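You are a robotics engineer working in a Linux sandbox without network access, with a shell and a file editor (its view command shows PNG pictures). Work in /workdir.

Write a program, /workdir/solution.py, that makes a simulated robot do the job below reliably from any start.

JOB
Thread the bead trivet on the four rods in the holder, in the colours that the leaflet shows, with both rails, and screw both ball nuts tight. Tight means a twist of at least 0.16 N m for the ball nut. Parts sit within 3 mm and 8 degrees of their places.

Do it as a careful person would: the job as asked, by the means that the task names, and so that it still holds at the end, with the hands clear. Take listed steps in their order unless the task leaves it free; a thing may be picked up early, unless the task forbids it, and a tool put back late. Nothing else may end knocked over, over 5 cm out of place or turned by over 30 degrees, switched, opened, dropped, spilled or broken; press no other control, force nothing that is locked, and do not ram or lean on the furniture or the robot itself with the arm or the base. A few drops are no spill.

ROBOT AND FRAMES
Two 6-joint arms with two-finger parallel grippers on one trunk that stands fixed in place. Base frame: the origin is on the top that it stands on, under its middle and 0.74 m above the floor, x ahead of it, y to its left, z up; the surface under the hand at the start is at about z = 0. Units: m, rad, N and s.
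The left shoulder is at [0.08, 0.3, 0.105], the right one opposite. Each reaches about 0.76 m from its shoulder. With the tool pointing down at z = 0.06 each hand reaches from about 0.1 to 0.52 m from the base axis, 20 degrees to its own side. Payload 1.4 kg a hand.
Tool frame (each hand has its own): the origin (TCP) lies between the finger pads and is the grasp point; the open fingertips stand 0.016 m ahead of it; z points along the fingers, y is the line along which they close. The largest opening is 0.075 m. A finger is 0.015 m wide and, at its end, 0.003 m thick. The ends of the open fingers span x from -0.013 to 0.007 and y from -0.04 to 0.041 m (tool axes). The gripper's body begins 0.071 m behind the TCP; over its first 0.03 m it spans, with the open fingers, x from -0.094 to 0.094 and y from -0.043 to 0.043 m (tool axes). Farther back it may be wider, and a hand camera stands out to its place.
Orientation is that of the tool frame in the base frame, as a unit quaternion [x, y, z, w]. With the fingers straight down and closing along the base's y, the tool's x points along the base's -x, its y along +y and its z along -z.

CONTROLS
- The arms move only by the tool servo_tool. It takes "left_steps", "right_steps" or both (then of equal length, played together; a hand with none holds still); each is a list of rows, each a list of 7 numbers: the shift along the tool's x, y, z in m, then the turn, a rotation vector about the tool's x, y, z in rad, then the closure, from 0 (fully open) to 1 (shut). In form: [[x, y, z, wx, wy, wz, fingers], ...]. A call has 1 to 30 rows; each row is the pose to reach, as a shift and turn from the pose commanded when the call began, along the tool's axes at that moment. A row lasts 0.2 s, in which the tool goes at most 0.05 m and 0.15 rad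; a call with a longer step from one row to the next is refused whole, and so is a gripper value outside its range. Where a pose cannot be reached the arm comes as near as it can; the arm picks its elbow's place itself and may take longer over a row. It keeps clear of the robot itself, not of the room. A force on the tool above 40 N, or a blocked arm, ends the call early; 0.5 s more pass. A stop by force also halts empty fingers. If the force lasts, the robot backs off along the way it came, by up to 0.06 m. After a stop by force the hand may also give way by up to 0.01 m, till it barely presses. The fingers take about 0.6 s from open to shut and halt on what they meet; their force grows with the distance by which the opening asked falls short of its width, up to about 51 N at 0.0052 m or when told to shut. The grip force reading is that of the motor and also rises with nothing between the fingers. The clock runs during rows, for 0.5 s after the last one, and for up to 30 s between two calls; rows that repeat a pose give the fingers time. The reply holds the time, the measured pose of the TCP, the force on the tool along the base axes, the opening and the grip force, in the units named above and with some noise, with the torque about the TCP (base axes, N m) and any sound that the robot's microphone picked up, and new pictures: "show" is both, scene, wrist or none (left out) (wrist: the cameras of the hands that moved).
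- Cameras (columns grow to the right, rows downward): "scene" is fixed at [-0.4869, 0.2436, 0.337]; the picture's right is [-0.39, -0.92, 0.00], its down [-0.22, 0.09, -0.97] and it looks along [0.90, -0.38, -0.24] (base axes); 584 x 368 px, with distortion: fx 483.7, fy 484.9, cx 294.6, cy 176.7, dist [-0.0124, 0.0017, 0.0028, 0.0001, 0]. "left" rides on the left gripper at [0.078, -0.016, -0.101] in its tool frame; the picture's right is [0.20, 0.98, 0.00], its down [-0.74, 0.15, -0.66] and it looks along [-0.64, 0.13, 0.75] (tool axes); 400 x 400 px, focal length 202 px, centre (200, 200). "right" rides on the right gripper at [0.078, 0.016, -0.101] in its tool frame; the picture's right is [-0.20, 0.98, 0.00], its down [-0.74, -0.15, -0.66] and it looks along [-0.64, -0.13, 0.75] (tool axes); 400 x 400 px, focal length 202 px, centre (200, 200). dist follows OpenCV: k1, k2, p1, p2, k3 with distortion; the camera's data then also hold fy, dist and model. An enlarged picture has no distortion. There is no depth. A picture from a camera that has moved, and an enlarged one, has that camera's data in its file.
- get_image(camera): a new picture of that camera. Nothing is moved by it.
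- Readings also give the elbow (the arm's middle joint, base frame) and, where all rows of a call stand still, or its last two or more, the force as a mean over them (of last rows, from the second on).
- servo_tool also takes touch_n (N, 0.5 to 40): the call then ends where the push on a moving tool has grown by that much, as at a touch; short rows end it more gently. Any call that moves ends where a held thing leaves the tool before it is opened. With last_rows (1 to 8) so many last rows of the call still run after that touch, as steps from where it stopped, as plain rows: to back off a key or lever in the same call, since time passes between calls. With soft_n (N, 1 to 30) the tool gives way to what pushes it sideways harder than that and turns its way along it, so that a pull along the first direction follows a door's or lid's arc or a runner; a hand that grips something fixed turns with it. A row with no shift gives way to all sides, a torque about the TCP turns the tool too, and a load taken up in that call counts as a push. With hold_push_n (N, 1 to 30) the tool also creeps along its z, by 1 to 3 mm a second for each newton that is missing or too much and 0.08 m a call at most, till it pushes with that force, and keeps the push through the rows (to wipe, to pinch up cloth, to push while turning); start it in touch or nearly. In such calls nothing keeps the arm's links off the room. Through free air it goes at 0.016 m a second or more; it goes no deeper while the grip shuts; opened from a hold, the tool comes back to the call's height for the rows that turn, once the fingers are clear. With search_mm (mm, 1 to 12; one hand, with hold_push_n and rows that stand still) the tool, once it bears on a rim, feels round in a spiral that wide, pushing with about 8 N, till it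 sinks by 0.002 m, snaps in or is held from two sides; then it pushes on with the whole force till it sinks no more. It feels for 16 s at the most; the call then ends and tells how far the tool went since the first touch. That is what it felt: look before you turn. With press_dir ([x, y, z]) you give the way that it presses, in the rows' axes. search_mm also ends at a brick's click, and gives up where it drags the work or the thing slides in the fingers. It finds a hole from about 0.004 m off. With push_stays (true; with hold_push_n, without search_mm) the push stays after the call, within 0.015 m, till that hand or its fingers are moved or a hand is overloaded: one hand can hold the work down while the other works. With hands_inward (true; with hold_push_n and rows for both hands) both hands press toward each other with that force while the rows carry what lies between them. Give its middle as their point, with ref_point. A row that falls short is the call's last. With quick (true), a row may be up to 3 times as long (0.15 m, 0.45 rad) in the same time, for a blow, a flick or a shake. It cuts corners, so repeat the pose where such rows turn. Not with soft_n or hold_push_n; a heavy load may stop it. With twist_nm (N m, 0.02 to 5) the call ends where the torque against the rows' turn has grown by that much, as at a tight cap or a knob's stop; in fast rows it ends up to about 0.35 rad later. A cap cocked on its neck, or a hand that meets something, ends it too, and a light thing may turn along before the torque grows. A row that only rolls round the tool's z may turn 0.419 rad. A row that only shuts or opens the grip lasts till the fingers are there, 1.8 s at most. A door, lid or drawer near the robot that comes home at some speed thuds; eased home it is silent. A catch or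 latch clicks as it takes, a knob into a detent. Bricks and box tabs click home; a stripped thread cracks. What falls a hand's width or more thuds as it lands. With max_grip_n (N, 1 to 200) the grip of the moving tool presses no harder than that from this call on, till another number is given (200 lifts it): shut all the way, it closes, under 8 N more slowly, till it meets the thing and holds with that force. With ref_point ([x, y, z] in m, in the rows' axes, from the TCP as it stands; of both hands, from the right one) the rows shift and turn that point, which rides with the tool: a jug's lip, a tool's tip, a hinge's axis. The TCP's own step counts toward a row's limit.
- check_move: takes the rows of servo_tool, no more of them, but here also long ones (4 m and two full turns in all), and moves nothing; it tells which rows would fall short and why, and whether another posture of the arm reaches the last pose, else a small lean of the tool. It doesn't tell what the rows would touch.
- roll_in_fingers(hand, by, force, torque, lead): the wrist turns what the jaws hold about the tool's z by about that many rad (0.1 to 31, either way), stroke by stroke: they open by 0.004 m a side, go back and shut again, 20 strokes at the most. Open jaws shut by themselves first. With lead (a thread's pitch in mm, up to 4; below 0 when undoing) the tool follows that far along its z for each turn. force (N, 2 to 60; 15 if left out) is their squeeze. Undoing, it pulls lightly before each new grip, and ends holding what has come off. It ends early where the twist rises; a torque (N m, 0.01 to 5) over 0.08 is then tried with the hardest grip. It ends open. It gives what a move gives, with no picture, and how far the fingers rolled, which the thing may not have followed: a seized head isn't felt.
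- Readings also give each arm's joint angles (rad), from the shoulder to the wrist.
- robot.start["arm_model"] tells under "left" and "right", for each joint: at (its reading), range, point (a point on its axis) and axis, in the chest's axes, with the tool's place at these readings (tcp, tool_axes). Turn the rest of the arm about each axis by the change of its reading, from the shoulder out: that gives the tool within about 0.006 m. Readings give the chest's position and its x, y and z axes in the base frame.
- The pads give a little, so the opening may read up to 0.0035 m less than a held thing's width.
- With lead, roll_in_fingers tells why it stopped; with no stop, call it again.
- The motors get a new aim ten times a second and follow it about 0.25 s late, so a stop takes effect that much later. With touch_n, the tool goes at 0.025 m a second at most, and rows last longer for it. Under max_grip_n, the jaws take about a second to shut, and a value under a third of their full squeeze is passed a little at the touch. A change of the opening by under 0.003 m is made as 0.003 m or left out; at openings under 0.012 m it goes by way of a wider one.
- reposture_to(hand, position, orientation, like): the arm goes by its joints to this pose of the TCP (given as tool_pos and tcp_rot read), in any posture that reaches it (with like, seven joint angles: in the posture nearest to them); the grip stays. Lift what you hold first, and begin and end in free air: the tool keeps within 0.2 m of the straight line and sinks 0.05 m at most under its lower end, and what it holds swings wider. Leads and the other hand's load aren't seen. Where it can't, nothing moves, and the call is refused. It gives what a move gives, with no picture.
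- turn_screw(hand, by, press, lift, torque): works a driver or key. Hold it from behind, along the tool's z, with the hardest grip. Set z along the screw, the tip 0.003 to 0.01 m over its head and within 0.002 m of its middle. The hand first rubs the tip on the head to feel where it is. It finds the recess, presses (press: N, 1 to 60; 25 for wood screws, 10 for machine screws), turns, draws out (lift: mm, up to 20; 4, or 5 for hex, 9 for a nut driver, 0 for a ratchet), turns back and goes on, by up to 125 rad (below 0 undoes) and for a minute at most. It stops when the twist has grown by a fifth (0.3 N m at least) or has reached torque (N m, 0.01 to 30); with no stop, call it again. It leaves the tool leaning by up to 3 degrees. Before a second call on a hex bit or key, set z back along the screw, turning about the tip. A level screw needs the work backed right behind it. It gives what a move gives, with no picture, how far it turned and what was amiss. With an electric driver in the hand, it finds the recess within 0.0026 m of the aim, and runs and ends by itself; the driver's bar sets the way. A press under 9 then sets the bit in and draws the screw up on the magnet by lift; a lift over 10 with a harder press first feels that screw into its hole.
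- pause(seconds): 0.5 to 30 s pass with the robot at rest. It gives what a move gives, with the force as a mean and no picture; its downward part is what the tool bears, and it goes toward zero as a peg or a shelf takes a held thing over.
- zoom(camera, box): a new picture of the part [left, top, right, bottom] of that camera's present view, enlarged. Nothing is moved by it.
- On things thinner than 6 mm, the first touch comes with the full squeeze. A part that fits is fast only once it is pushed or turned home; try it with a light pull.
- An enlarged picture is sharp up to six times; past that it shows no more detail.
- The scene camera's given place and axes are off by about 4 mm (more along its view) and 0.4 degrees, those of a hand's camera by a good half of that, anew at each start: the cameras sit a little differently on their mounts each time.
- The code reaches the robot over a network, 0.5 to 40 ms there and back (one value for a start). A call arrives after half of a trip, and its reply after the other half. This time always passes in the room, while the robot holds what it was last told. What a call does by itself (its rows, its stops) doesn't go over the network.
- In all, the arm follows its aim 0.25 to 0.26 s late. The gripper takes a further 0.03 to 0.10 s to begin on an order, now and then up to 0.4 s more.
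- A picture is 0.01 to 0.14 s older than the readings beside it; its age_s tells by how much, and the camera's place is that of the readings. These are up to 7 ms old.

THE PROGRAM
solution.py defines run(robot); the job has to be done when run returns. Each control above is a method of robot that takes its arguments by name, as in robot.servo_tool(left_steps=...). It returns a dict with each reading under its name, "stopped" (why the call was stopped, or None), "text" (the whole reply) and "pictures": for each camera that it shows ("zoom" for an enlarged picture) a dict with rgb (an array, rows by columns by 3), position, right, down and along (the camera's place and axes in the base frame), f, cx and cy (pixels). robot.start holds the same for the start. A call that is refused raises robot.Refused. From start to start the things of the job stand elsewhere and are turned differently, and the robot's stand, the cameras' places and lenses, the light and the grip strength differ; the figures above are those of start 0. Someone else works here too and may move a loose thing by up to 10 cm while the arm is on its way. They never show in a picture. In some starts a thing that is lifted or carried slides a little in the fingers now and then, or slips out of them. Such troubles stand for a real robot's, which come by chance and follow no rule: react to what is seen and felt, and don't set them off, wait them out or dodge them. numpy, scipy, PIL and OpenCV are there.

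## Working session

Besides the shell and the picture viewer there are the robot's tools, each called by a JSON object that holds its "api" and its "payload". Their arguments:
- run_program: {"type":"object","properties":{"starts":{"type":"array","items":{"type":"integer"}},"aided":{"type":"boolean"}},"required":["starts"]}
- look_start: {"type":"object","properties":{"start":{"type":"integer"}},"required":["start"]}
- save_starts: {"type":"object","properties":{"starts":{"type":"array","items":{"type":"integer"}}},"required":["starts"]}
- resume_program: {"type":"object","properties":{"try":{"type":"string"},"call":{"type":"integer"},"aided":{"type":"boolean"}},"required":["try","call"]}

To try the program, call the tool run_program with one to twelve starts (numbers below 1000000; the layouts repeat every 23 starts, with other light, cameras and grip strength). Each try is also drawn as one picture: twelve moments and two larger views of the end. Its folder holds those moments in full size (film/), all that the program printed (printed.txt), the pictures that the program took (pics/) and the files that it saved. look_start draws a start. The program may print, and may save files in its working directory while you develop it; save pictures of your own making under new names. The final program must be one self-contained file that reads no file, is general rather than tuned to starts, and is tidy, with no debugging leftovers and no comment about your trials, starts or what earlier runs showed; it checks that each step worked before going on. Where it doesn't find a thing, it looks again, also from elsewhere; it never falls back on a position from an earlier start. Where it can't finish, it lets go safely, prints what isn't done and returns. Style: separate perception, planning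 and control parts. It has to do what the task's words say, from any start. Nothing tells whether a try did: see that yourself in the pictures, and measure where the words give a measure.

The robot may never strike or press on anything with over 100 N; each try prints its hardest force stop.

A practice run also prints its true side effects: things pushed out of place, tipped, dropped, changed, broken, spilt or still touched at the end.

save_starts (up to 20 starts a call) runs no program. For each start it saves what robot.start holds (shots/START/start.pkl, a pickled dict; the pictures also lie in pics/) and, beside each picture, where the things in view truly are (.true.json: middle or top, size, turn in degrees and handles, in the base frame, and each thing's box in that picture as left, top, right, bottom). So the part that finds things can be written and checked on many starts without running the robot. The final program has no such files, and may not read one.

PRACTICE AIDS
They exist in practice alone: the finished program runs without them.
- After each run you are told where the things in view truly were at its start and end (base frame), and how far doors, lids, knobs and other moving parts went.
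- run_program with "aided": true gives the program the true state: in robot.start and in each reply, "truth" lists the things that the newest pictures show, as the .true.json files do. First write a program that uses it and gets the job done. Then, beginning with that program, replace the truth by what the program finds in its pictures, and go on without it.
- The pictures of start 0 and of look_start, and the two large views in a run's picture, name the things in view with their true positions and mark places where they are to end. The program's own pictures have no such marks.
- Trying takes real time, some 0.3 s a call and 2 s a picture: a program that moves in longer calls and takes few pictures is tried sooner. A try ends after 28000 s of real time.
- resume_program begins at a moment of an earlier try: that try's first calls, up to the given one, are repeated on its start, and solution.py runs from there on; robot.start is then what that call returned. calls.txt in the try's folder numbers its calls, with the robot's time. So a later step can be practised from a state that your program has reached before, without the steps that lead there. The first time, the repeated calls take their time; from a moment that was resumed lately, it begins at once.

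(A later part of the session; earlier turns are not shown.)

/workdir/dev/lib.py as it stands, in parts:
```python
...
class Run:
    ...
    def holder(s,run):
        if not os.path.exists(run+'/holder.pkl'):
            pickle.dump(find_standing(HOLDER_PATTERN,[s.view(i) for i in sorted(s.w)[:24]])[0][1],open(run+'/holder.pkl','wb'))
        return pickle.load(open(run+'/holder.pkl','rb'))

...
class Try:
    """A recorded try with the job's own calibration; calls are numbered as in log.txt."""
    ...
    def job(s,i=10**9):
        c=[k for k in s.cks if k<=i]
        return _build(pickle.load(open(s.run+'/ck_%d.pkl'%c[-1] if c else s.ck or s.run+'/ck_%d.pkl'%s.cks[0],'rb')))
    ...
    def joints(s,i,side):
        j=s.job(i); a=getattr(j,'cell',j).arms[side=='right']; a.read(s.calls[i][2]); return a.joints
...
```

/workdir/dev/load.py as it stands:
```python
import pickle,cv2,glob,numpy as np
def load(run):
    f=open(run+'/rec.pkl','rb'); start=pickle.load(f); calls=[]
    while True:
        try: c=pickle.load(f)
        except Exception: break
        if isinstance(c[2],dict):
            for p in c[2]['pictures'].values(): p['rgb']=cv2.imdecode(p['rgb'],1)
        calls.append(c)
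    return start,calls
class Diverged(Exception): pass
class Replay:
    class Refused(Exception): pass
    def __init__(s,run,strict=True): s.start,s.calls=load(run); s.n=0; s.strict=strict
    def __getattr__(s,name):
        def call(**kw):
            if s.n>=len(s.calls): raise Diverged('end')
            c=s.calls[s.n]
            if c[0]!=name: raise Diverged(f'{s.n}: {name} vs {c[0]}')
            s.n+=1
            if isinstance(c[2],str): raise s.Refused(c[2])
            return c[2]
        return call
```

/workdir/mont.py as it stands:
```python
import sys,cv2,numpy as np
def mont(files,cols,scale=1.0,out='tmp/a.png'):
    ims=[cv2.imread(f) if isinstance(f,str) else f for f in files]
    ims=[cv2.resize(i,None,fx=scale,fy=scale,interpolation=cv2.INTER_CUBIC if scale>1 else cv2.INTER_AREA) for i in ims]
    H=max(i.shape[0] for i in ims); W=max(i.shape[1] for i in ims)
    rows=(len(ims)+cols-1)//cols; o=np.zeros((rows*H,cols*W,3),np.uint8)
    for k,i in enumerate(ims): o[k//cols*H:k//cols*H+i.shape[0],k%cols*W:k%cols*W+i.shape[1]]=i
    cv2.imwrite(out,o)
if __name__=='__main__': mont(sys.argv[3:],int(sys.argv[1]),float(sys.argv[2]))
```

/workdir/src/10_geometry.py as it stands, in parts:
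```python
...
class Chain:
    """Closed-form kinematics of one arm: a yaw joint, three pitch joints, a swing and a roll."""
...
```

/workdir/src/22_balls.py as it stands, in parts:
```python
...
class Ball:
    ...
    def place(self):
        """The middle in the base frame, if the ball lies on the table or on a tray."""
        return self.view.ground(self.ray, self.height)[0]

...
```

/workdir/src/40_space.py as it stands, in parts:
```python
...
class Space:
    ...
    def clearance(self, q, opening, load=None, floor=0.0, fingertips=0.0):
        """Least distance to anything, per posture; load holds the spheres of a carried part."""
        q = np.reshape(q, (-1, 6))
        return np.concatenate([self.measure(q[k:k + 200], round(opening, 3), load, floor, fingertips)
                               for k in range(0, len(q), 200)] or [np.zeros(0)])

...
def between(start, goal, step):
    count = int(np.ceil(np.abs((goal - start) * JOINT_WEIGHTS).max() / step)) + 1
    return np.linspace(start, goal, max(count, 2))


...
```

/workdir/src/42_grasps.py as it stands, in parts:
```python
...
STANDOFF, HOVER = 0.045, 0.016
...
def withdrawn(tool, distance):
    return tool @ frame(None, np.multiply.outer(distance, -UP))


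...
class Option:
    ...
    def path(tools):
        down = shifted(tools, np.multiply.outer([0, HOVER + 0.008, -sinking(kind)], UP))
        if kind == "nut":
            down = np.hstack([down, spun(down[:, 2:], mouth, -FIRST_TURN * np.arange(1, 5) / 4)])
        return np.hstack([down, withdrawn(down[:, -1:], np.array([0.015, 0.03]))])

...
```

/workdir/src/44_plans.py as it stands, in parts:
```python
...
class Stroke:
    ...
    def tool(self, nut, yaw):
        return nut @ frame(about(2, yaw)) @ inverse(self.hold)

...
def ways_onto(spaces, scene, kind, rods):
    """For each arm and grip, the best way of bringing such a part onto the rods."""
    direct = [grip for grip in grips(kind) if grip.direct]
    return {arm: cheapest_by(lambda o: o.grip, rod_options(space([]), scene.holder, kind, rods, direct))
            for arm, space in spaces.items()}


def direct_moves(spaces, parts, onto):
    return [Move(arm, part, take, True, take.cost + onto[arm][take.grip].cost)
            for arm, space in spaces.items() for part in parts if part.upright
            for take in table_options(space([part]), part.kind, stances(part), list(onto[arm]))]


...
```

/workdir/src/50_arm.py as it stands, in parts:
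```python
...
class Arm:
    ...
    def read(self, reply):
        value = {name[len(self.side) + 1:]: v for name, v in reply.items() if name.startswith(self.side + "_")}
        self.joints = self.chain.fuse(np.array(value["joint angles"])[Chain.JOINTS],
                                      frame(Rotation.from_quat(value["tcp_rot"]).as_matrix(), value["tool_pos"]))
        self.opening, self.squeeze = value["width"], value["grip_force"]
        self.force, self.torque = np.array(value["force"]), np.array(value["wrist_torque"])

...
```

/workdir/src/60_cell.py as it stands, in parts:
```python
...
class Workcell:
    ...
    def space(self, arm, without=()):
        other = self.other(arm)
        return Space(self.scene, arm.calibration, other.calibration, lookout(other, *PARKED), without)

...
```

View /workdir/runs/023_start19/film.png

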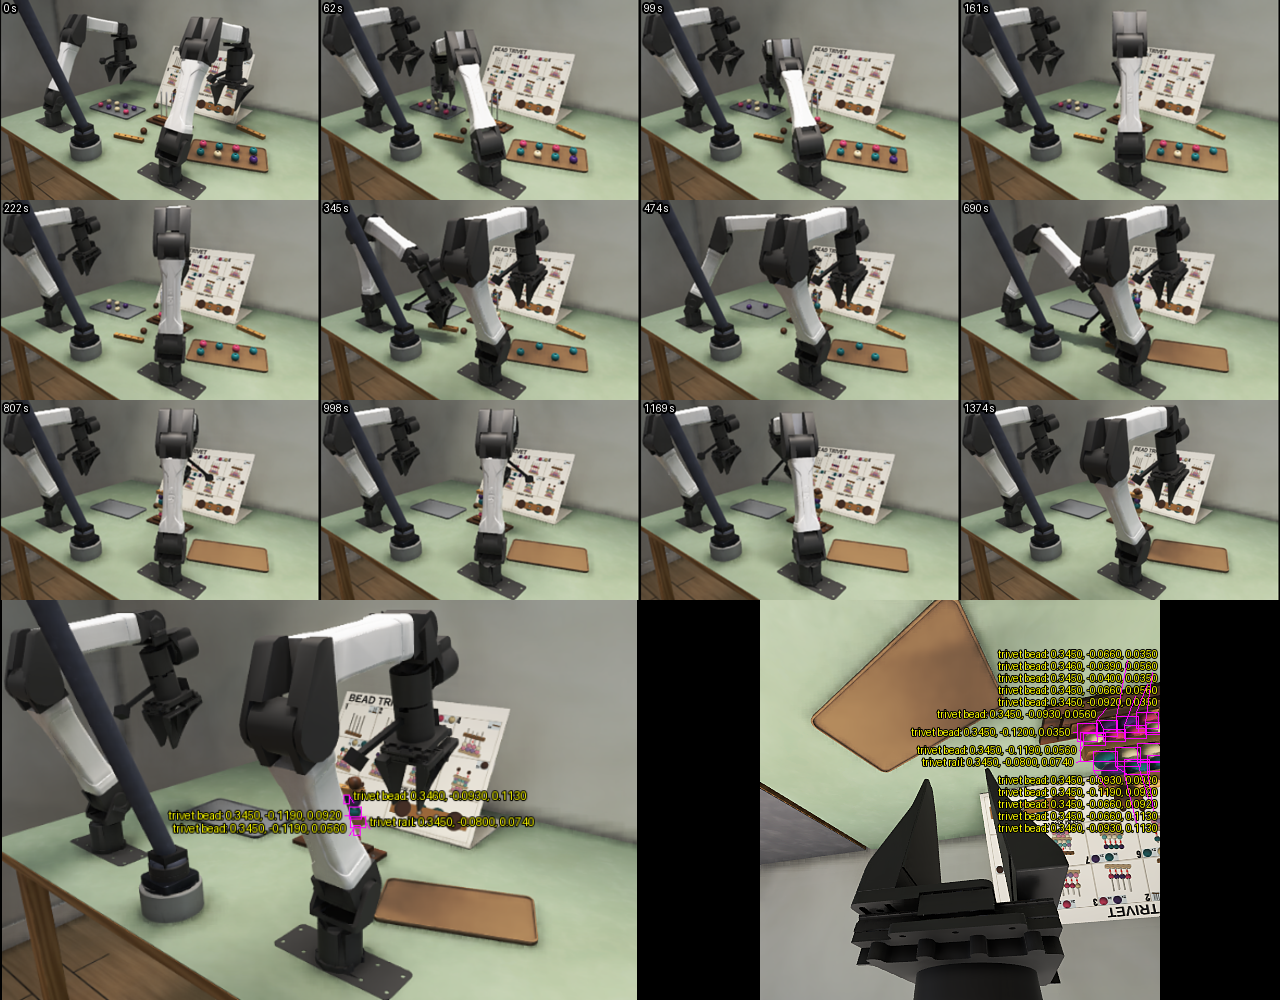

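```bash
cd /workdir; sed -n '/== nut/,$p' runs/023_start19/log.txt | cut -c1-170 | grep -v "part sup" | head -150
```

```text
701 == nut [0] right [222. -52.  -0.] True 2.0
705   stands 16
710   at [ 0.1 -0.1 -0.1 -2.8  1.1 -2.6]
710   down [ 0.1 -0.1 -0.1 -2.8  1.1 -2.6] [ 0.1 -0.2  0.1]
713   axis 1.3 [ 1.2 -0.4 57.3]
713   held [-1.3 -0.1  0.5] 0.025
718   axis 7.4 [ 6.3  3.9 56.8]
719   holder sup 0.82 n 327 doubt 0.20 moved [-1.8  1.1 -0.6  1.5 -2.8  5.7]
722   aimed [-0.2 -0.2 -0.   2.5  2.   0.7]
723   axis 8.8 [ 7.5  4.5 56.6]
724   holder sup 0.83 n 320 doubt 0.20 moved [ 0.5 -0.3 -0.4  1.5 -1.2 -0.7]
724   miss [ 0.2 -0.6 -0.   4.7 -0.4  0. ]
727   holder sup 0.81 n 306 doubt 0.22 moved [-1.1 -0.7 -0.8  2.  -6.1  0.2]
727   sunk [ 1.  -1.5 -1.9] [-2.6 -1.7  5.9]
731   holder sup 0.80 n 336 doubt 0.20 moved [-1.3  1.3  1.4  2.8  0.3  3.3]
731   seen 0.90 72 [2.8 0.1 3.2 0.  0.  0. ]
731 checkpoint
731 == screw right [  10. -120.]
731 !! the right arm cannot reach that pose
731 == screw right [  10. -125.]
733   holder sup 0.88 n 214 doubt 0.31 moved [ 4.1 -1.7 -0.1 -6.8  7.6 -6.2]
740   stroke 135 False w 24.8 g 25 [-0.4 -1.5  1. ] [-1.1 -1.9  0.1]
744   stroke 135 False w 24.8 g 24 [-1.3 -1.  -1. ] [-1.6 -0.8  0.1]
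748   stroke 135 False w 24.8 g 24 [-0.8 -0.7 -0.8] [-0.9 -0.9  1.2]
753   stroke 135 False w 24.8 g 24 [ 0.6  0.2 -0.2] [-1.8 -1.  -0.1]
757   stroke 135 False w 24.8 g 24 [ 1.2  0.7 -0.5] [-1.7 -1.3  0.6]
761   stroke 135 False w 24.8 g 25 [ 0.9  0.6 -0.3] [-1.  -1.6 -0.4]
766   stroke 135 False w 24.8 g 30 [ 1.  -0.4 -0.9] [-0.6 -1.2 -1.8]
770   stroke 135 False w 24.8 g 24 [ 0.8  0.4 -0.9] [-1.  -1.6  0.8]
774   stroke 135 False w 24.8 g 25 [ 0.5  0.4 -0.1] [-2.3 -1.5 -0.8]
779   stroke 135 False w 24.8 g 25 [ 1.   1.1 -0.5] [-1.9 -0.6 -0.8]
783   stroke 135 False w 24.8 g 24 [ 1.   0.1 -0.4] [-2.2 -1.5 -0.7]
787   stroke 135 False w 24.8 g 24 [ 0.6  0.3 -0.4] [-2.  -2.5 -0.6]
792   stroke 135 False w 24.8 g 24 [ 0.8  0.5 -0.2] [-1.5  0.4 -0.9]
796   stroke 135 False w 24.8 g 24 [ 1.4  1.  -0.4] [-1.9 -1.2  0.9]
800   stroke 135 False w 24.8 g 30 [ 0.9  0.4 -0.7] [-1.4 -1.   0.7]
806   stroke 90 True w 24.8 g 24 [ 0.4  0.6 -0. ] [-0.4 -1.  -0.2]
812   stroke 29 True w 24.6 g 50 [ 0.4  0.6 -1.2] [ 0.2 -0.3  0.8]
818   stroke 2 True w 24.4 g 50 [ 2.7  0.8 -0.6] [0.6 0.5 0.6]
822   holder sup 0.89 n 212 doubt 0.29 moved [-0.3  0.3 -0.4 -1.  -0.7  0.1]
823   nut gap -1.0 turns 5.95 stops 2
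823 checkpoint
823 == nut [3] left [459.  83.   0.] True 3.0
827   stands 8
832   at [ 0.3  0.3 -2.2  3.8  5.4 -1.3]
834   down [ 1.  -0.3  1.2 -0.7 -1.6 -0.8] [-2.3  0.2  1.2]
837   axis 10.4 [-7.5  7.1 56.4]
837   held [-1.4  0.1 -0.8] 0.025
842   axis 33.4 [13.6 28.5 47.8]
843   holder sup 0.83 n 338 doubt 0.20 moved [-2.7 -2.2 -0.  -4.8 -7.9  2.2]
844 !! the nut part has rolled in the fingers
845 == put by left [210.  30.   0.] 2.7
847   axis 34.6 [-22.9 -23.   47.2]
849   set [ -0.7  -1.5  -3.9 -19.4 -12.   -5.8] [-2.7  2.6  7.3]
851 == nut [3] left [210.  30.   0.] True 3.0
854   stands 7
859   at [-0.3  0.4 -1.4  1.8  3.8 -0.3]
860   down [ 0.4  0.1  1.  -5.5  0.8  1.2] [-1.3  0.7  1.2]
863   axis 27.1 [ 17.9 -18.9  51. ]
863   held [-0.4  0.1 -0.6] 0.025
863 == put by left [150.  60.   0.] 2.8
865   axis 36.1 [-32.8  -8.   46.3]
867   set [ -0.5  -1.2  -4.4 -19.5  -6.   -6.7] [0.3 1.2 7. ]
869 == nut [3] right [150.  60.   0.] True 2.7
873   stands 13
878   at [ 0.  -0.6 -1.5 -3.5 -2.1  1.9]
879   down [-0.1 -0.   0.3  1.5 -4.2  2.2] [-0.4 -0.8  0.3]
882   axis 5.4 [ 5.3  0.1 57. ]
882   held [-2.1 -0.   0.5] 0.0248
887   axis 3.7 [ 3.   2.1 57.2]
888   holder sup 0.66 n 276 doubt 0.28 moved [-1.1  0.6 -0.8  8.7  1.2  4.1]
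894   aimed [-0.3  0.2 -0.  -1.   1.1  1.7]
895   axis 4.7 [ 4.7 -0.9 57.1]
896   holder sup 0.77 n 267 doubt 0.27 moved [ 0.1  0.1  0.4 -1.7 -1.1 -0.4]
896   miss [-0.2  0.3 -0.  -3.3  0.7  1.3]
899   holder sup 0.77 n 254 doubt 0.21 moved [ 1.  -0.2 -0.1 -2.   8.2 -0. ]
899   sunk [ 1.  -1.2 -2.3] [-1.9 -1.3  3.6]
903   holder sup 0.80 n 356 doubt 0.22 moved [-2.5  1.2  1.5  0.5 -7.6  1.4]
903   seen 0.86 72 [ 2.7 -0.2  2.7  0.   0.   0. ]
903 checkpoint
903 == screw right [  15. -110.]
903 !! the right arm cannot reach that pose
903 == screw right [  20. -110.]
903 !! the right arm cannot reach that pose
903 == screw right [  10. -100.]
903 !! the right arm cannot reach that pose
903 == screw right [  20. -115.]
905   holder sup 0.71 n 142 doubt 0.73 moved [ 3.2 -2.1 -1.5 -0.6  4.1 -7.1]
912   stroke 135 False w 24.8 g 24 [ 2.3  1.  -5.6] [-1.  -2.8 -1.5]
916   stroke 135 False w 24.6 g 29 [ 0.3 -1.1  0.7] [-0.6 -1.4  0.3]
920   stroke 134 False w 24.6 g 30 [ 0.4 -0.2  1.8] [-0.8 -1.8 -0.3]
925   stroke 134 False w 24.6 g 29 [0.8 0.5 1.8] [-1.9 -1.5  0.8]
929   stroke 134 False w 24.6 g 25 [1.3 0.8 0.7] [-0.8 -1.8  0.6]
933   stroke 134 False w 24.6 g 24 [1.  1.  1.1] [-0.6 -2.6 -0.9]
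938   stroke 134 False w 24.6 g 25 [1.3 1.2 0.6] [-1.7 -2.8  0.6]
942   stroke 135 False w 24.6 g 24 [1.2 0.5 2. ] [-1.  -0.8 -0.2]
946   stroke 134 False w 24.6 g 24 [1.5 1.6 1.1] [-1.  -1.3 -0.5]
951   stroke 134 False w 24.8 g 25 [0.6 1.  0.8] [-1.2 -2.2  0.2]
955   stroke 134 False w 24.8 g 24 [1.1 0.9 1.2] [-0.1 -2.6  0.1]
959   stroke 135 False w 24.8 g 24 [0.6 0.7 0.9] [-0.1 -3.2  0.3]
964   stroke 134 False w 24.8 g 25 [1.1 1.2 1.2] [-1.5 -2.2  0.3]
968   stroke 134 False w 24.8 g 24 [1.5 1.  1.5] [-0.7 -1.5  0.3]
972   stroke 134 False w 24.8 g 24 [1.7 0.8 1.3] [-1.1 -2.3  0.1]
978   stroke 120 True w 24.6 g 29 [ 0.6 -1.8  1.4] [-0.4  0.3  0.6]
984   stroke 32 True w 24.4 g 50 [ 0.9 -1.2  1.7] [-0.1 -0.5 -1.3]
990   stroke 13 True w 24.4 g 50 [ 1.6 -0.8  1.7] [-0.1 -1.1 -0.1]
994   holder sup 0.73 n 138 doubt 0.63 moved [ 0.1  1.2  0.2 -2.4  0.  -1.2]
995   nut gap -0.4 turns 6.06 stops 2
995 checkpoint
```

```bash
cd /workdir && awk '$1>=236 && $1<=490' runs/023_start16/log.txt | cut -c1-200
```

```text
236   aimed [ 0.3 -0.1 -0.   0.6  0.4 -0.6]
237   part sup 0.97 n 40 moved [-0.1  0.   0.   0.   0.   0. ]
237   axis 1.5 [-1.   1.1 57.3]
238   holder sup 0.90 n 291 doubt 0.10 moved [ 0.9 -0.1 -0.1 -0.8  0.4 -2.1]
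238   miss [ 1.2 -0.4 -0.   0.1  0.4 -2.7]
240   part sup 0.82 n 40 moved [-0. -0.  0.  0.  0.  0.]
241   holder sup 0.88 n 304 doubt 0.11 moved [-0.3  0.2  0.1 -0.9  2.4  1.5]
241   sunk [ -0.4  -0.4 -13.2] [0.8 0.3 1.1]
244   holder sup 0.90 n 304 doubt 0.15 moved [-1.1  0.5  0.2  2.2 -4.9  2.5]
244   share 1.0
244 checkpoint
244 == pink [1] right [ 222. -182.    4.] True 1.5
247   part sup 0.99 n 72 moved [-1.4  0.7  0.6  0.   0.   0. ]
247   stands 1
249   part sup 0.99 n 72 moved [-0.5 -0.7 -0.1  0.   0.   0. ]
252   at [ 0.3 -0.7 -0.2 -1.8  1.7 -1.1]
252   down [ 0.3 -0.7 -0.2 -1.8  1.7 -1.1] [ 0.9  0.5 -0.6]
256   part sup 0.93 n 40 moved [ 1.  -0.3 -1.   0.   0.   0. ]
256   axis 1.2 [ 1.  -0.6 57.3]
256   held [-0.8 -0.2  1.8] 0.0238
261   part sup 0.92 n 39 moved [ 0.4 -0.1 -0.3  0.   0.   0. ]
261   axis 2.3 [ 1.5 -1.7 57.3]
262   holder sup 0.92 n 287 doubt 0.20 moved [-0.2  0.6  0.1  0.4 -1.1  2.1]
265   aimed [ 0.1  0.3 -0.1 -0.7  0.6  0.5]
266   part sup 0.90 n 39 moved [-0.  0. -0.  0.  0.  0.]
266   axis 1.9 [ 1.7 -0.9 57.3]
267   holder sup 0.91 n 285 doubt 0.20 moved [ 0.8 -0.9 -0.2 -0.2  1.1 -1.6]
267   miss [ 0.9 -0.6 -0.1 -0.6  1.2 -1.1]
269   part sup 0.79 n 39 moved [-0.  0.  0.  0.  0.  0.]
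270   holder sup 0.91 n 278 doubt 0.20 moved [  2.1   2.2   0.2 -17.4  17.1  -2.8]
270   sunk [ 1.   0.  -1.3] [-0.9 -0.1  4.8]
271 !! the pink part has not gone onto its rod
278   part sup 0.92 n 39 moved [ 0.  0. -0.  0.  0.  0.]
278   axis 1.9 [ 1.3 -1.4 57.3]
279   holder sup 0.92 n 283 doubt 0.20 moved [ -2.8  -2.2   0.   17.7 -18.5   2.1]
282   aimed [ 0.3  0.1 -0.1  4.4 -1.3  0.3]
283   part sup 0.97 n 39 moved [ 0.  0. -0.  0.  0.  0.]
283   axis 1.9 [ 1.2 -1.4 57.3]
284   holder sup 0.89 n 288 doubt 0.20 moved [ 0.3 -0.1  0.1 -0.3  0.6 -0.1]
284   miss [ 0.6 -0.1 -0.1  3.9 -0.4  0.3]
287   part sup 0.82 n 39 moved [-0.2  0.2  0.2  0.   0.   0. ]
288   holder sup 0.92 n 257 doubt 0.27 moved [-0.   0.7 -0.4 -2.7  1.6  0. ]
288   sunk [ -0.9  -0.7 -13.9] [-0.9 -0.1  0.9]
291   holder sup 0.90 n 282 doubt 0.24 moved [-0.5 -0.4  0.2  2.9 -4.1  0.7]
291   share 0.9459459459459459
291 checkpoint
291 == pink [2] right [ 523. -347.    4.] True 2.4
293 new pink [ 494. -348.   15.]
293 !! the pink part is not where it was
293 == pink [2] right [ 494. -348.    4.] False 5.1
296   part sup 1.00 n 72 moved [ 1.3 -2.9 -5.5  0.   0.   0. ]
296   stands 1
298   part sup 1.00 n 72 moved [ 0.1  0.4 -0.1  0.   0.   0. ]
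301   at [-1.2  0.6 -7.4  7.3 16.7 -2.6]
303   down [ 1.  -0.1  0.6  3.6 -4.2 -5.2] [-0.4  0.   0.6]
306   part sup 0.82 n 40 moved [-0.2  0.2 -0.8  0.   0.   0. ]
306   axis 10.2 [ 3.3 -9.6 56.4]
306   held [-0.4 -0.1  0.3] 0.0235
306 == put by right [330.  60.   0.] 1.3
308   part sup 0.90 n 40 moved [ 1.1  1.  -0.5  0.   0.   0. ]
308   axis 11.8 [-4.9 10.6 56.1]
312   set [  3.1   2.9   1.5  21.2 -10.3  -2.6] [-1.2 -0.7  3.3]
314 == pink [2] left [330.  60.   0.] True 1.4
318   part sup 0.75 n 72 moved [ 5.8 -4.5 -4.9  0.   0.   0. ]
318   stands 46
318 !! the pink part lies another way up
318 == pink [2] left [327.  53.   3.] False 4.0
321   part sup 1.00 n 72 moved [-0.4  0.1  3.2  0.   0.   0. ]
321   stands 2
323   part sup 0.94 n 72 moved [ 1.1  1.  -0.5  0.   0.   0. ]
329   at [ 0.6  0.1 -0.5  1.2  2.1 -4.7]
329   down [ 0.6  0.1 -0.5  1.2  2.1 -4.7] [ 0.8 -2.1  0.4]
333   part sup 1.00 n 40 moved [-1.7 -1.9 -1.   0.   0.   0. ]
333   axis 11.8 [ 3.3 11.3 56.1]
333   held [-2.5  0.1  0.1] 0.0238
333 == put by left [390.  90.   0.] 1.5
335   part sup 0.97 n 39 moved [-0.1  0.   0.1  0.   0.   0. ]
335   axis 15.4 [-15.3   0.3  55.2]
339   set [  1.8  -0.7   0.9 -20.  -21.1   2.5] [-1.8  0.8  3.9]
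341 == pink [2] left [390.  90.   0.] True 1.6
344   part sup 1.00 n 72 moved [ 6.4  0.8 -4.8  0.   0.   0. ]
344   stands 1
346   part sup 0.88 n 72 moved [ 0.4  1.1 -0.5  0.   0.   0. ]
352   at [-0.9 -0.4 -2.1 -1.4  7.3  1.4]
353   down [-0.3 -0.5 -0.3 -5.2  3.2  3.3] [-0.6  0.5  3. ]
357   part sup 0.87 n 39 moved [ 0.5  0.1 -0.2  0.   0.   0. ]
357   axis 2.8 [ 2.7  0.9 57.2]
357   held [0.1 0.1 0.5] 0.0235
362   part sup 1.00 n 39 moved [-0.2  0.1  0.1  0.   0.   0. ]
362   axis 2.5 [ 2.5 -0.  57.2]
363   holder sup 0.84 n 235 doubt 0.32 moved [-0.8 -0.4 -1.   2.8 -0.   1.1]
366   aimed [-0.3 -0.2 -0.  -0.7  1.3 -2.7]
367   part sup 1.00 n 39 moved [-0.  0.  0.  0.  0.  0.]
367   axis 3.0 [ 2.9  0.7 57.2]
368   holder sup 0.82 n 228 doubt 0.36 moved [ 0.2 -0.4 -0.2  0.1 -0.5  1. ]
368   miss [-0.  -0.6 -0.  -0.9  0.5 -1.7]
370   part sup 0.87 n 39 moved [ 0.2 -0.2 -0.2  0.   0.   0. ]
371   holder sup 0.89 n 227 doubt 0.26 moved [ 1.  -0.3 -0.4  1.7  1.9 -0.6]
371   sunk [ -0.8   0.4 -12.3] [-0.8  0.4  0.2]
374   holder sup 0.86 n 244 doubt 0.19 moved [-0.9  0.1  1.2 -2.8 -2.4 -0.7]
374   share 0.8524590163934426
374 checkpoint
374 == cream [3] right [197. -63.   4.] True 0.8
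378   part sup 1.00 n 72 moved [-0.6 -0.8  0.4  0.   0.   0. ]
378   stands 2
380   part sup 1.00 n 72 moved [-0.2  0.2 -0.4  0.   0.   0. ]
386   at [ 0.4 -1.2 -2.6 -9.8  5.  -3.6]
387   down [ 0.8  0.1  0.6  2.6 -1.5 -3.5] [-0.3 -0.9  0.6]
391   part sup 0.95 n 40 moved [ 0.2  0.  -0.8  0.   0.   0. ]
391   axis 2.0 [ 2.   0.5 57.3]
391   held [-0.5 -0.2  0.4] 0.0237
396   part sup 0.85 n 40 moved [ 0.3  0.  -0.2  0.   0.   0. ]
396   axis 2.3 [ 0.1  2.3 57.3]
397   holder sup 0.91 n 364 doubt 0.17 moved [-0.2 -0.1  0.4  0.3  3.  -0.2]
400   aimed [-0.5 -0.1 -0.1 -3.3 -1.8  1.7]
401   part sup 0.95 n 40 moved [-0.  0.  0.  0.  0.  0.]
401   axis 2.5 [ 0.2  2.5 57.2]
402   holder sup 0.90 n 370 doubt 0.17 moved [-0.1  0.4  0.  -0.5 -0.7  0.2]
402   miss [-0.6  0.3 -0.1 -3.8 -2.6  1.9]
404   part sup 0.88 n 40 moved [ 0.2 -0.  -0.1  0.   0.   0. ]
405   holder sup 0.87 n 322 doubt 0.24 moved [ 0.1 -0.  -0.5 -2.6  1.9 -1.5]
405   sunk [ -0.6  -1.3 -12.6] [-0.8 -0.8 -0.3]
408   holder sup 0.85 n 309 doubt 0.23 moved [-0.1 -0.3  0.6  4.  -3.6  0.8]
408   share 1.0
408 checkpoint
408 == rail [0, 1, 2, 3] left [270. 148.   0.] True 2.2
411   rail fits [(np.float64(0.97), 135), (np.float64(0.68), 135), (np.float64(0.7), 135)]
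412   part sup 0.95 n 135 moved [-0.3  0.2  0.2  3.7 19.6 -1.6]
414   part sup 0.96 n 135 moved [ 0.2 -0.3  0.1  0.9  4.8  2.8]
423   at [-16.8   7.6 -13.9  41.9  68.8  -3.8]
424   down [-17.5   8.2 -13.3  39.2  42.1 -12. ] [-1.5  3.7 15.2]
426 !! the left hand has missed its part
465 stock [('rail', 263, 147), ('rail', 666, -259), ('nut', 387, -192), ('nut', 555, -145), ('purple', 154, -100), ('purple', 543, -416), ('teal', 405, -343), ('teal', 475, -319), ('teal', 499, -392),
465 == rail [0, 1, 2, 3] left [263. 147.   0.] True 2.8
468   rail fits [(np.float64(0.89), 135), (np.float64(0.59), 135), (np.float64(0.63), 135)]
469   part sup 0.99 n 135 moved [-0.  -0.1 -0.1  1.9 11.1  1.1]
471   part sup 0.97 n 135 moved [ 0.5 -0.6  0.2 -0.6  1.8  2. ]
480   at [-15.1   9.5 -14.3  47.1  65.7   3.8]
481   down [-16.   13.2 -13.8  56.7  41.3  -2.4] [-1.5  2.5 10.7]
483 !! the left hand has missed its part
```

```bash
cd /workdir && grep -v "part sup" runs/023_start4/log.txt | awk '$1<=125 || $1>=185' | cut -c1-420 | head -60; head -3 runs/023_start16/log.txt | cut -c1-500
```

```text
42 misfit 0.0010603322673350902
42 stock [('rail', 368, 8), ('rail', 655, -148), ('nut', 293, -165), ('nut', 236, 134), ('pink', 198, -31), ('pink', 78, 81), ('pink', 495, -269), ('pink', 584, -327), ('purple', 235, 10), ('purple', 195, 47), ('purple', 119, 44), ('purple', 603, -401), ('teal', 467, -315), ('teal', 540, -298), ('teal', 557, -371), ('teal', 629, -354), ('cream', 156, 84), ('cream', 116, 121), ('cream', 159, 7), ('cream', 511, -343)]
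42 checkpoint
42 == pink [0] right [198. -31.   4.] True 0.6
45   stands 2
50   at [-0.1  0.9  1.2  3.1 -1.9  1.4]
50   down [-0.1  0.9  1.2  3.1 -1.9  1.4] [ 0.8 -0.7  2.2]
54   axis 5.8 [-5.7 -1.4 57. ]
54   held [-1.9 -0.  -1.4] 0.0239
59   axis 6.2 [-6.2  0.  57. ]
60   holder sup 0.86 n 275 doubt 0.09 moved [  4.7   8.3   0.5  -3.1   0.8 -25. ]
66   aimed [-0.3 -0.1 -0.  -0.6 -0.9  2.2]
67   axis 6.7 [-6.7  0.  56.9]
68   holder sup 0.90 n 281 doubt 0.11 moved [-0.4  0.7  0.1  1.1 -0.4  1.1]
68   miss [-0.7  0.6 -0.   0.3 -0.9  3.3]
71   holder sup 0.94 n 280 doubt 0.09 moved [ 0.   0.2 -0.5 -2.3  0.7 -1.2]
71   sunk [ -1.1  -1.2 -13.6] [-0.7  0.1  0.8]
72 heard : thud
74   holder sup 0.93 n 285 doubt 0.14 moved [-0.5  0.   0.2  0.1 -1.4  1.7]
74   share 1.0
74 checkpoint
74 == purple [1] right [192.  53.   4.] True 1.2
77   stands 1
82   at [-0.3  0.4 -0.1  3.   2.  -3.8]
82   down [-0.3  0.4 -0.1  3.   2.  -3.8] [0.6 0.2 0.5]
86   axis 1.4 [-0.7 -1.2 57.3]
86   held [-0.2 -0.1  0.7] 0.0237
91   axis 4.8 [ 4.7  0.8 57.1]
92   holder sup 0.95 n 295 doubt 0.18 moved [-0.  -0.3  0.7  2.  -0.6 -0.4]
95   aimed [-0.4 -0.2  0.  -1.5  1.8  0.7]
96   axis 5.1 [ 4.6  2.2 57.1]
97   holder sup 0.91 n 300 doubt 0.21 moved [ 0.  -0.5  0.   1.7 -1.  -2.4]
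97   miss [-0.5 -0.7  0.   0.2  0.9 -1.6]
100   holder sup 0.93 n 279 doubt 0.20 moved [ 0.2  1.3 -0.2 -6.   4.   3.3]
100   sunk [ -1.5  -0.2 -13.3] [-1.  -1.   0.1]
101 heard : thud
103   holder sup 0.95 n 286 doubt 0.22 moved [-0.8 -0.3 -0.4  1.3 -3.4  0.7]
103   share 0.9692307692307692
103 checkpoint
103 == purple [2] left [232.  15.   4.] True 1.4
104 !! no clear way was found for the left arm
104 == purple [2] right [232.  15.   4.] True 1.6
107   stands 2
112   at [-0.3  0.2 -1.1 -1.8  3.2  2.9]
113   down [-0.   0.1 -0.8 -1.   2.6  3.4] [-0.2 -1.   0.2]
117   axis 1.6 [ 0.3 -1.5 57.3]
117   held [ 0.  -0.1  1.8] 0.0234
122   axis 1.8 [-1.5 -1.  57.3]
123   holder sup 0.93 n 333 doubt 0.18 moved [-0.3 -1.1  0.6  0.9  0.7 -1.4]
187   axis 1.4 [-1.3  0.3 57.3]
188   holder sup 0.86 n 295 doubt 0.12 moved [ 1.7  0.7 -0.2  1.2  2.5 -1.7]
200   aimed [-0.3  0.2 -0.   0.7 -0.3  0.8]
201   axis 1.3 [-1.2  0.5 57.3]
202   holder sup 0.88 n 303 doubt 0.08 moved [-0.1 -0.  -0.6 -0.2 -0.4 -1.7]
202   miss [-0.6  0.1 -0.   1.2 -1.8 -0.9]
205   holder sup 0.86 n 311 doubt 0.09 moved [ 0.   0.9 -0.4 -3.4  1.1  1.8]
205   sunk [ -0.6  -1.  -15.1] [ 0.5 -0.3  0.3]
206 heard : thud
208   holder sup 0.90 n 308 doubt 0.13 moved [-0.5 -0.7  0.6  0.2 -2.4 -0.8]
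208   share 0.963855421686747
42 misfit 0.001657331525504117
42 stock [('rail', 270, 148), ('rail', 670, -263), ('nut', 387, -192), ('nut', 555, -145), ('pink', 223, -185), ('pink', 430, -297), ('pink', 120, -58), ('pink', 523, -347), ('purple', 230, -107), ('purple', 264, -151), ('purple', 154, -100), ('purple', 545, -418), ('teal', 405, -345), ('teal', 476, -322), ('teal', 499, -394), ('teal', 567, -370), ('cream', 196, -65), ('cream', 188, -141), ('cream', 161, -23), ('cream', 451, -368)]
42 checkpoint
```

```bash
cd /workdir && cat > tmp/d1.py <<'EOF'
import sys; sys.path.insert(0,'/workdir/dev')
from lib import *
np.set_printoptions(precision=3,suppress=True)
T=Try('runs/023_start16'); job=T.job(408); arm=job.cell.arms[0]
print(arm.calibration.values, arm.settling, arm.friction)
for i in range(409,427):
    n,kw,r=T.calls[i]
    if 'left_tool_pos' in r and n not in('zoom','get_image'):
        arm.read(r); print(i,n,r['stopped'],'q',arm.joints,'tcp',arm.tool[:3,3],'F',arm.force, np.array(kw['like'])[Chain.JOINTS] if 'like' in kw else '', r['text'].split('\n')[0][:150])
print(T.calls[422][2]['text'][:900])
EOF
python3 tmp/d1.py
```

```text
[-0.007  0.001 -0.    -0.013  0.014  0.006  0.    -0.    -0.    -0.     0.     0.     0.005  0.    -0.   ] [0.008 0.019 0.01  0.011 0.008 0.006] [[0.008 0.018 0.013 0.015 0.008 0.008]
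 [0.007 0.014 0.023 0.01  0.007 0.008]]
409 servo_tool None q [-0.008 -0.419  1.876  1.43   1.578 -0.   ] tcp [0.235 0.306 0.19 ] F [ 0.4 -1.   0.6]  t: 514.1
410 servo_tool None q [ 0.35  -0.147  2.243  0.963  1.046 -1.37 ] tcp [0.274 0.18  0.055] F [0.2 1.5 2.1]  t: 519.2
413 servo_tool None q [ 0.418 -0.107  2.307  0.83   1.047 -1.3  ] tcp [0.27  0.163 0.032] F [0.7 0.3 0.6]  t: 521.6
415 servo_tool None q [ 0.438 -0.108  2.307  0.719  1.046 -1.281] tcp [0.29  0.148 0.036] F [ 0.3  0.5 -0.6]  t: 522.8
416 reposture_to None q [ 0.45  -0.099  2.32   0.716  1.054 -1.26 ] tcp [0.284 0.148 0.03 ] F [1.6 3.  9.5] [ 0.465 -0.065  2.356  0.745  1.067 -1.246] t: 523.6
417 servo_tool None q [ 0.449 -0.099  2.32   0.715  1.053 -1.258] tcp [0.285 0.148 0.03 ] F [1.1 1.6 9.4]  t: 524.7
418 reposture_to None q [ 0.441 -0.102  2.319  0.713  1.045 -1.267] tcp [0.287 0.148 0.031] F [-0.2 -0.2 -0.6] [ 0.439 -0.113  2.307  0.705  1.035 -1.278] t: 525.5
419 reposture_to None q [ 0.45  -0.1    2.322  0.714  1.051 -1.262] tcp [0.284 0.148 0.03 ] F [ 2.5  3.8 15.4] [ 0.471 -0.053  2.375  0.758  1.071 -1.241] t: 526.2
420 servo_tool None q [ 0.45  -0.102  2.322  0.71   1.052 -1.253] tcp [0.285 0.148 0.03 ] F [2.  1.7 7.9]  t: 527.4
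421 reposture_to None q [ 0.443 -0.103  2.319  0.709  1.048 -1.263] tcp [0.287 0.148 0.032] F [-0.9 -0.3 -0.3] [ 0.439 -0.113  2.307  0.705  1.035 -1.278] t: 528.1
422 reposture_to None q [ 0.451 -0.101  2.325  0.708  1.051 -1.261] tcp [0.285 0.148 0.029] F [ 2.9  3.3 17.8] [ 0.473 -0.047  2.383  0.766  1.073 -1.241] t: 528.9
423 servo_tool None q [ 0.45  -0.101  2.323  0.705  1.05  -1.254] tcp [0.286 0.147 0.03 ] F [ 0.5  3.3 11. ]  t: 530.0
424 servo_tool None q [ 0.445 -0.075  2.3    0.724  1.042 -1.249] tcp [0.286 0.146 0.029] F [-1.5  3.7 15.2]  t: 532.0
425 servo_tool None q [ 0.444 -0.077  2.3    0.73   1.031 -1.245] tcp [0.285 0.146 0.03 ] F [-0.3  0.1 -0.1]  t: 533.3
426 servo_tool None q [ 0.444 -0.077  2.3    0.73   1.031 -1.245] tcp [0.284 0.146 0.03 ] F [ 0.5 -1.1  0.6]  t: 534.6
t: 528.9
left_tool_pos: [0.2749, 0.1447, 0.0296]
left_tcp_rot: [0.743, 0.61, -0.194, 0.194]
left_force: [2.9, 3.3, 17.8]
left_wrist_torque: [0.06, 0.27, -0.11]
left_width: 0.0393
left_grip_force: 0.1
left_joint angles: [0.45, -0.101, 0.0, 2.325, 0.709, 1.051, -1.262]
left_elbow: [0.0539, 0.303, 0.368]
right_tool_pos: [0.2269, -0.2969, 0.1908]
right_tcp_rot: [0.001, 0.992, 0.002, 0.127]
right_force: [-0.1, 0.5, 0.7]
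right_wrist_torque: [-0.01, 0.02, -0.03]
right_width: 0.0316
right_grip_force: 0.1
right_joint angles: [0.014, -0.421, 0.0, 1.873, 1.433, 1.571, 0.016]
right_elbow: [-0.0281, -0.301, 0.3459]
chest position: [-0.0001, 0.0002, 0.1049]
chest axes: [[1.0, 0.0, 0.0001], [0.0, 1.0, 0.0001], [-0.0001, -0.0001, 1.0]]
```

```bash
cd /workdir && cat > tmp/d2.py <<'EOF'
import sys; sys.path.insert(0,'/workdir/dev')
from lib import *
np.set_printoptions(precision=3,suppress=True)
T=Try('runs/023_start4'); job=T.job(208); cell=job.cell; sc=cell.scene
kind,rods=job.steps[len(sc.threaded)]
parts=[p for p in sc.loose if p.kind==kind]; onto=ways_onto(cell.spaces,sc,kind,rods)
moves=sorted(direct_moves(cell.spaces,parts,onto),key=lambda m:m.cost)
print(len(moves),[(m.arm.side,round(m.cost,1),m.part.place) for m in moves[:3]], {(m.arm.side,tuple(m.part.place.round(2))) for m in moves})
m=moves[0]; arm=m.arm; sp=cell.space(arm); goal=arm.calibration.joints(withdrawn(m.take.tool,STANDOFF))
print(arm.joints,goal,sp.clearance(np.array([arm.joints,goal]),.047,None,floor=.02), sp.wall, sp.back, arm.closure, arm.opening)
print(sp.clearance(between(arm.joints,goal,.05),.075,None,floor=.02))
print(sc.leaflet[:3,3],sc.leaflet[:3,1],sc.holder[:3,3],sc.holder[:3,1])
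EOF
python3 tmp/d2.py
```

```text
82 [('left', np.float64(1.8), array([0.072, 0.09 , 0.004])), ('left', np.float64(1.9), array([0.072, 0.09 , 0.004])), ('left', np.float64(2.1), array([0.072, 0.09 , 0.004]))] {('right', (np.float64(0.07), np.float64(0.09), np.float64(0.0))), ('left', (np.float64(0.07), np.float64(0.09), np.float64(0.0))), ('right', (np.float64(0.58), np.float64(-0.33), np.float64(0.0)))}
[-0.005 -0.423  1.881  1.421  1.558 -0.009] [ 1.216 -0.549  2.499  0.871  1.199 -0.733] [0.023 0.022] 0.523971166026757 [ 0.713  0.702 -0.005] 0.3733333333333333 0.075
[ 0.023  0.023  0.023  0.019  0.02   0.023  0.023  0.023  0.023  0.023  0.016  0.013  0.009  0.006  0.002 -0.002 -0.004  0.001  0.004  0.008  0.011  0.014  0.018  0.022
  0.015  0.02 ]
[0.397 0.059 0.   ] [0.714 0.701 0.   ] [ 0.37  -0.093  0.001] [-0.713 -0.702  0.005]
```

```bash
cd /workdir && cat tmp/m.py; python3 tmp/m.py 5 0.62 runs/023_start16 296-341 709 716 && echo ok
```

```text
import sys; sys.path.insert(0,'dev')
from lib import *
ims=[]
for a in sys.argv[3:]:
    if a.startswith('runs'): T=Try(a); continue
    for i in range(int(a.split('-')[0]),int(a.split('-')[-1])+1):
        if i in T.calls and isinstance(T.calls[i][2],dict):
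            for p in T.calls[i][2]['pictures'].values():
                im=p['rgb'][:,:,::-1].copy(); cv2.putText(im,str(i),(5,25),0,.9,(0,0,255),2); ims.append(im)
mont(ims,int(sys.argv[1]),float(sys.argv[2]))
ok
```

View /workdir/tmp/a.png

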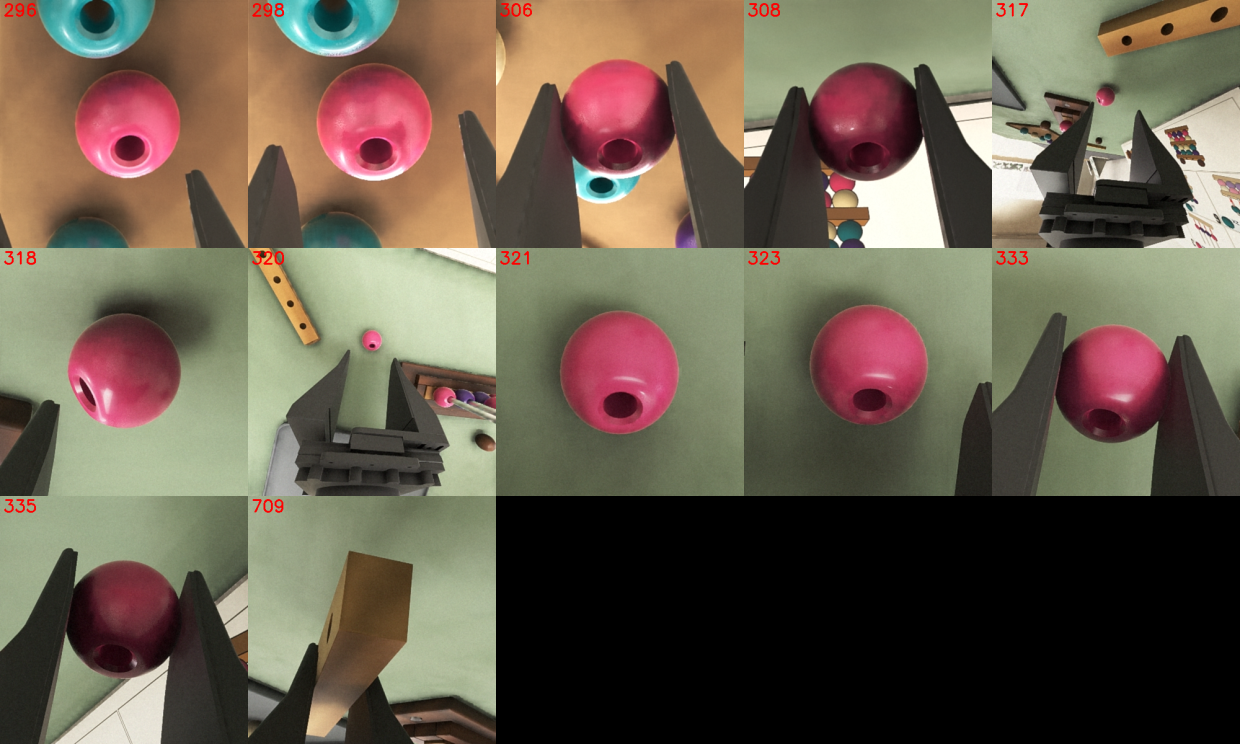

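```bash
cd /workdir && grep -v "part sup" runs/023_start15/log.txt | awk '($1>=296 && $1<=420) || ($1>=990 && $1<=1045)' | cut -c1-150; grep -h "nut gap\|seen\|True w" runs/023_start15/log.txt; grep -h share runs/023*/log.txt | awk '{print $3}' | sort -n | head -8 | tr '\n' ' '; grep -h seen runs/023_start19/log.txt
```

```text
296   holder sup 0.85 n 305 doubt 0.14 moved [-0.7 -1.1  0.8 -0.4 -1.9 -1. ]
296   share 0.95
296 checkpoint
296 == rail [0, 1, 2, 3] right [ 255. -145.    0.] False 2.5
299   rail fits [(np.float64(0.98), 121), (np.float64(0.72), 121), (np.float64(0.69), 121)]
299 !! the rail part has moved
299 == rail [0, 1, 2, 3] right [ 281. -136.   -5.] True 3.5
301   rail fits [(np.float64(0.9), 135), (np.float64(0.63), 135), (np.float64(0.69), 135)]
310   at [-0.5 -0.2 -0.5 -4.5  3.  -1.8]
310   down [-0.5 -0.2 -0.5 -4.5  3.  -1.8] [-1.1 -1.8  0.3]
313   held [ 0.1 -0.  -0.7] 0.0176
314 !! the right arm cannot reach that pose
317 !! the right arm cannot reach that pose
320 !! the right arm cannot reach that pose
321 == put by right [ 360. -270.    0.] 2.4
325   set [  2.5  -1.2   2.3   1.9 -33.8  -3.8] [-1.  0.  1.]
327 == rail [0, 1, 2, 3] right [ 360. -270.    0.] True 2.3
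329   rail fits [(np.float64(0.94), 135), (np.float64(0.63), 135), (np.float64(0.68), 135)]
341   at [ 1.2  1.  -0.4  1.2 -3.5 -1.1]
341   down [ 1.2  1.  -0.4  1.2 -3.5 -1.1] [-1.3 -0.3  1.7]
345   held [-1.3 -0.   0.3] 0.0176
346 !! the right arm cannot reach that pose
348 !! the right arm cannot reach that pose
350 !! the right arm cannot reach that pose
351 == put by right [240. -30.   0.] 2.4
357   set [  0.9   2.    1.4  22.8 -14.5   2.1] [-1.3 -0.4  3.2]
359 == rail [0, 1, 2, 3] right [240. -30.   0.] True 3.0
361   rail fits [(np.float64(0.93), 135), (np.float64(0.61), 135), (np.float64(0.69), 135)]
367   at [ 0.2  0.  -0.9  0.4 -2.   2.5]
367   down [ 0.2  0.  -0.9  0.4 -2.   2.5] [-0.3  0.2  1.1]
370   held [-0.3 -0.   0.2] 0.0176
376   holder sup 0.92 n 241 doubt 0.42 moved [ 6.4 -1.8 -1.8 13.6 -4.   3.6]
394   aimed [ 1.8  3.  -0.   5.9 -5.3  0.1]
396   holder sup 0.92 n 152 doubt 0.42 moved [ 0.4 -0.4 -0.4  1.7  1.  -0.8]
396   miss [ 2.2  2.6 -0.   8.5 -4.4 -0.1]
411   aimed [ 0.2  0.  -0.  -1.2 -0.8 -1.8]
413   holder sup 0.88 n 151 doubt 0.42 moved [-0.3  0.1 -0.  -0.4 -0.6  0.5]
413   miss [-0.   0.1 -0.  -1.4 -1.4 -0.8]
417   holder sup 0.92 n 131 doubt 0.44 moved [ 0.2 -0.3 -0.5  0.9  2.5 -0.1]
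417   sunk [  0.8   0.2 -15.5] [-0.7  0.7  1. ]
420   holder sup 0.84 n 211 doubt 0.33 moved [-1.2  1.5  0.9 -0.7 -0.4  2.1]
420   seen 0.58 135 [-0.3  0.  -0.3 -8.7 -6.5 -3.1]
420 checkpoint
420 == teal [0] left [176.  17.   4.] True 0.5
994   stroke 15 True w 24.4 g 40 [ 2.4 -1.3  0. ] [-0.6  0.9 -0.6]
998   holder sup 0.89 n 225 doubt 0.24 moved [ 0.1 -0.5 -0.3  1.2  1.9 -1.1]
999   nut gap -1.3 turns 6.02 stops 2
999 checkpoint
999 == nut [3] left [470.  78.   0.] True 3.2
1002   stands 8
1007   at [-0.6  0.8 -5.   7.9  7.2 -1.5]
1009   down [ 0.1  0.7 -0.9  3.  -0.1 -0.6] [-0.7  0.8  0.1]
1012   axis 0.3 [ 0.2 -0.2 57.3]
1012   held [ 1.   0.1 -0.6] 0.0249
1017   axis 1.9 [ 1.7  0.8 57.3]
1018   holder sup 0.80 n 250 doubt 0.25 moved [ 1.8  1.6 -1.1 -1.9  7.5  4.9]
1021   aimed [ 0.1  0.2 -0.   0.9 -0.3  3.5]
1022   axis 1.2 [ 1.2  0.4 57.3]
1023   holder sup 0.79 n 248 doubt 0.22 moved [-0.3 -0.5 -0.5  1.4 -3.2  0.1]
1023   miss [-0.2 -0.3 -0.   2.  -4.3  3.7]
1026   holder sup 0.77 n 243 doubt 0.25 moved [ 0.5 -0.6 -1.1  4.   6.8 -1.2]
1026   sunk [ 0.5 -0.5 -2.1] [-2.5  0.4  4.6]
1030   holder sup 0.82 n 346 doubt 0.21 moved [ 0.4  2.6  1.7 -7.   2.3  0.8]
1030   seen 0.96 72 [ 0.7 -0.9  3.5  0.   0.   0. ]
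1030 checkpoint
1030 == screw left [360. 225.]
1030 !! the left arm cannot reach that pose
1031 == screw left [360. 225.]
1031 !! the left arm cannot reach that pose
1031 == screw left [360. 225.]
1033   holder sup 0.83 n 110 doubt 0.75 moved [ -0.6  -2.7  -0.6   7.5 -15.  -11.8]
1040   stroke 135 False w 24.9 g 25 [-0.6 -0.4 -3.5] [-3.3 -0.2 -1.4]
1044   stroke 135 False w 24.9 g 25 [-0.3 -1.3 -1. ] [-2.4  0.3  0.3]
420   seen 0.58 135 [-0.3  0.  -0.3 -8.7 -6.5 -3.1]
830   seen 0.85 113 [ 1.1  0.4 -1.2 -1.7  7.1 -6.4]
903   seen 0.94 72 [ 0.8 -0.5  4.   0.   0.   0. ]
982   stroke 43 True w 24.6 g 26 [ 1.1 -2.   1.4] [ 0.8 -0.2  0.6]
988   stroke 33 True w 24.4 g 41 [ 2.3 -1.3  1.8] [0.  0.5 0.4]
994   stroke 15 True w 24.4 g 40 [ 2.4 -1.3  0. ] [-0.6  0.9 -0.6]
999   nut gap -1.3 turns 6.02 stops 2
1030   seen 0.96 72 [ 0.7 -0.9  3.5  0.   0.   0. ]
1106   stroke 112 True w 24.6 g 25 [ 1.5 -2.6 -0.6] [ 0.1 -0.8 -0.3]
1112   stroke 24 True w 24.6 g 41 [ 1.4 -1.   0.6] [-0.4 -0.3  0.6]
1118   stroke 3 True w 24.4 g 42 [1.1 1.4 0.7] [ 0.9 -0.9  0.8]
1123   nut gap -0.3 turns 6.00 stops 2
0.8524590163934426 0.8653846153846154 0.9 0.9047619047619048 0.9239130434782609 0.9285714285714286 0.9333333333333333 0.9459459459459459 349   seen 0.64 135 [-0.6  0.5  0.3  6.  -9.6 -0.5]
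701   seen 0.90 119 [ 0.7 -1.4 -2.2  1.6  1.2 -6.3]
731   seen 0.90 72 [2.8 0.1 3.2 0.  0.  0. ]
903   seen 0.86 72 [ 2.7 -0.2  2.7  0.   0.   0. ]
```

```bash
cd /workdir && python3 tmp/m.py 5 0.62 runs/023_start19 827-866 873-887 && echo ok
```

```text
ok
```

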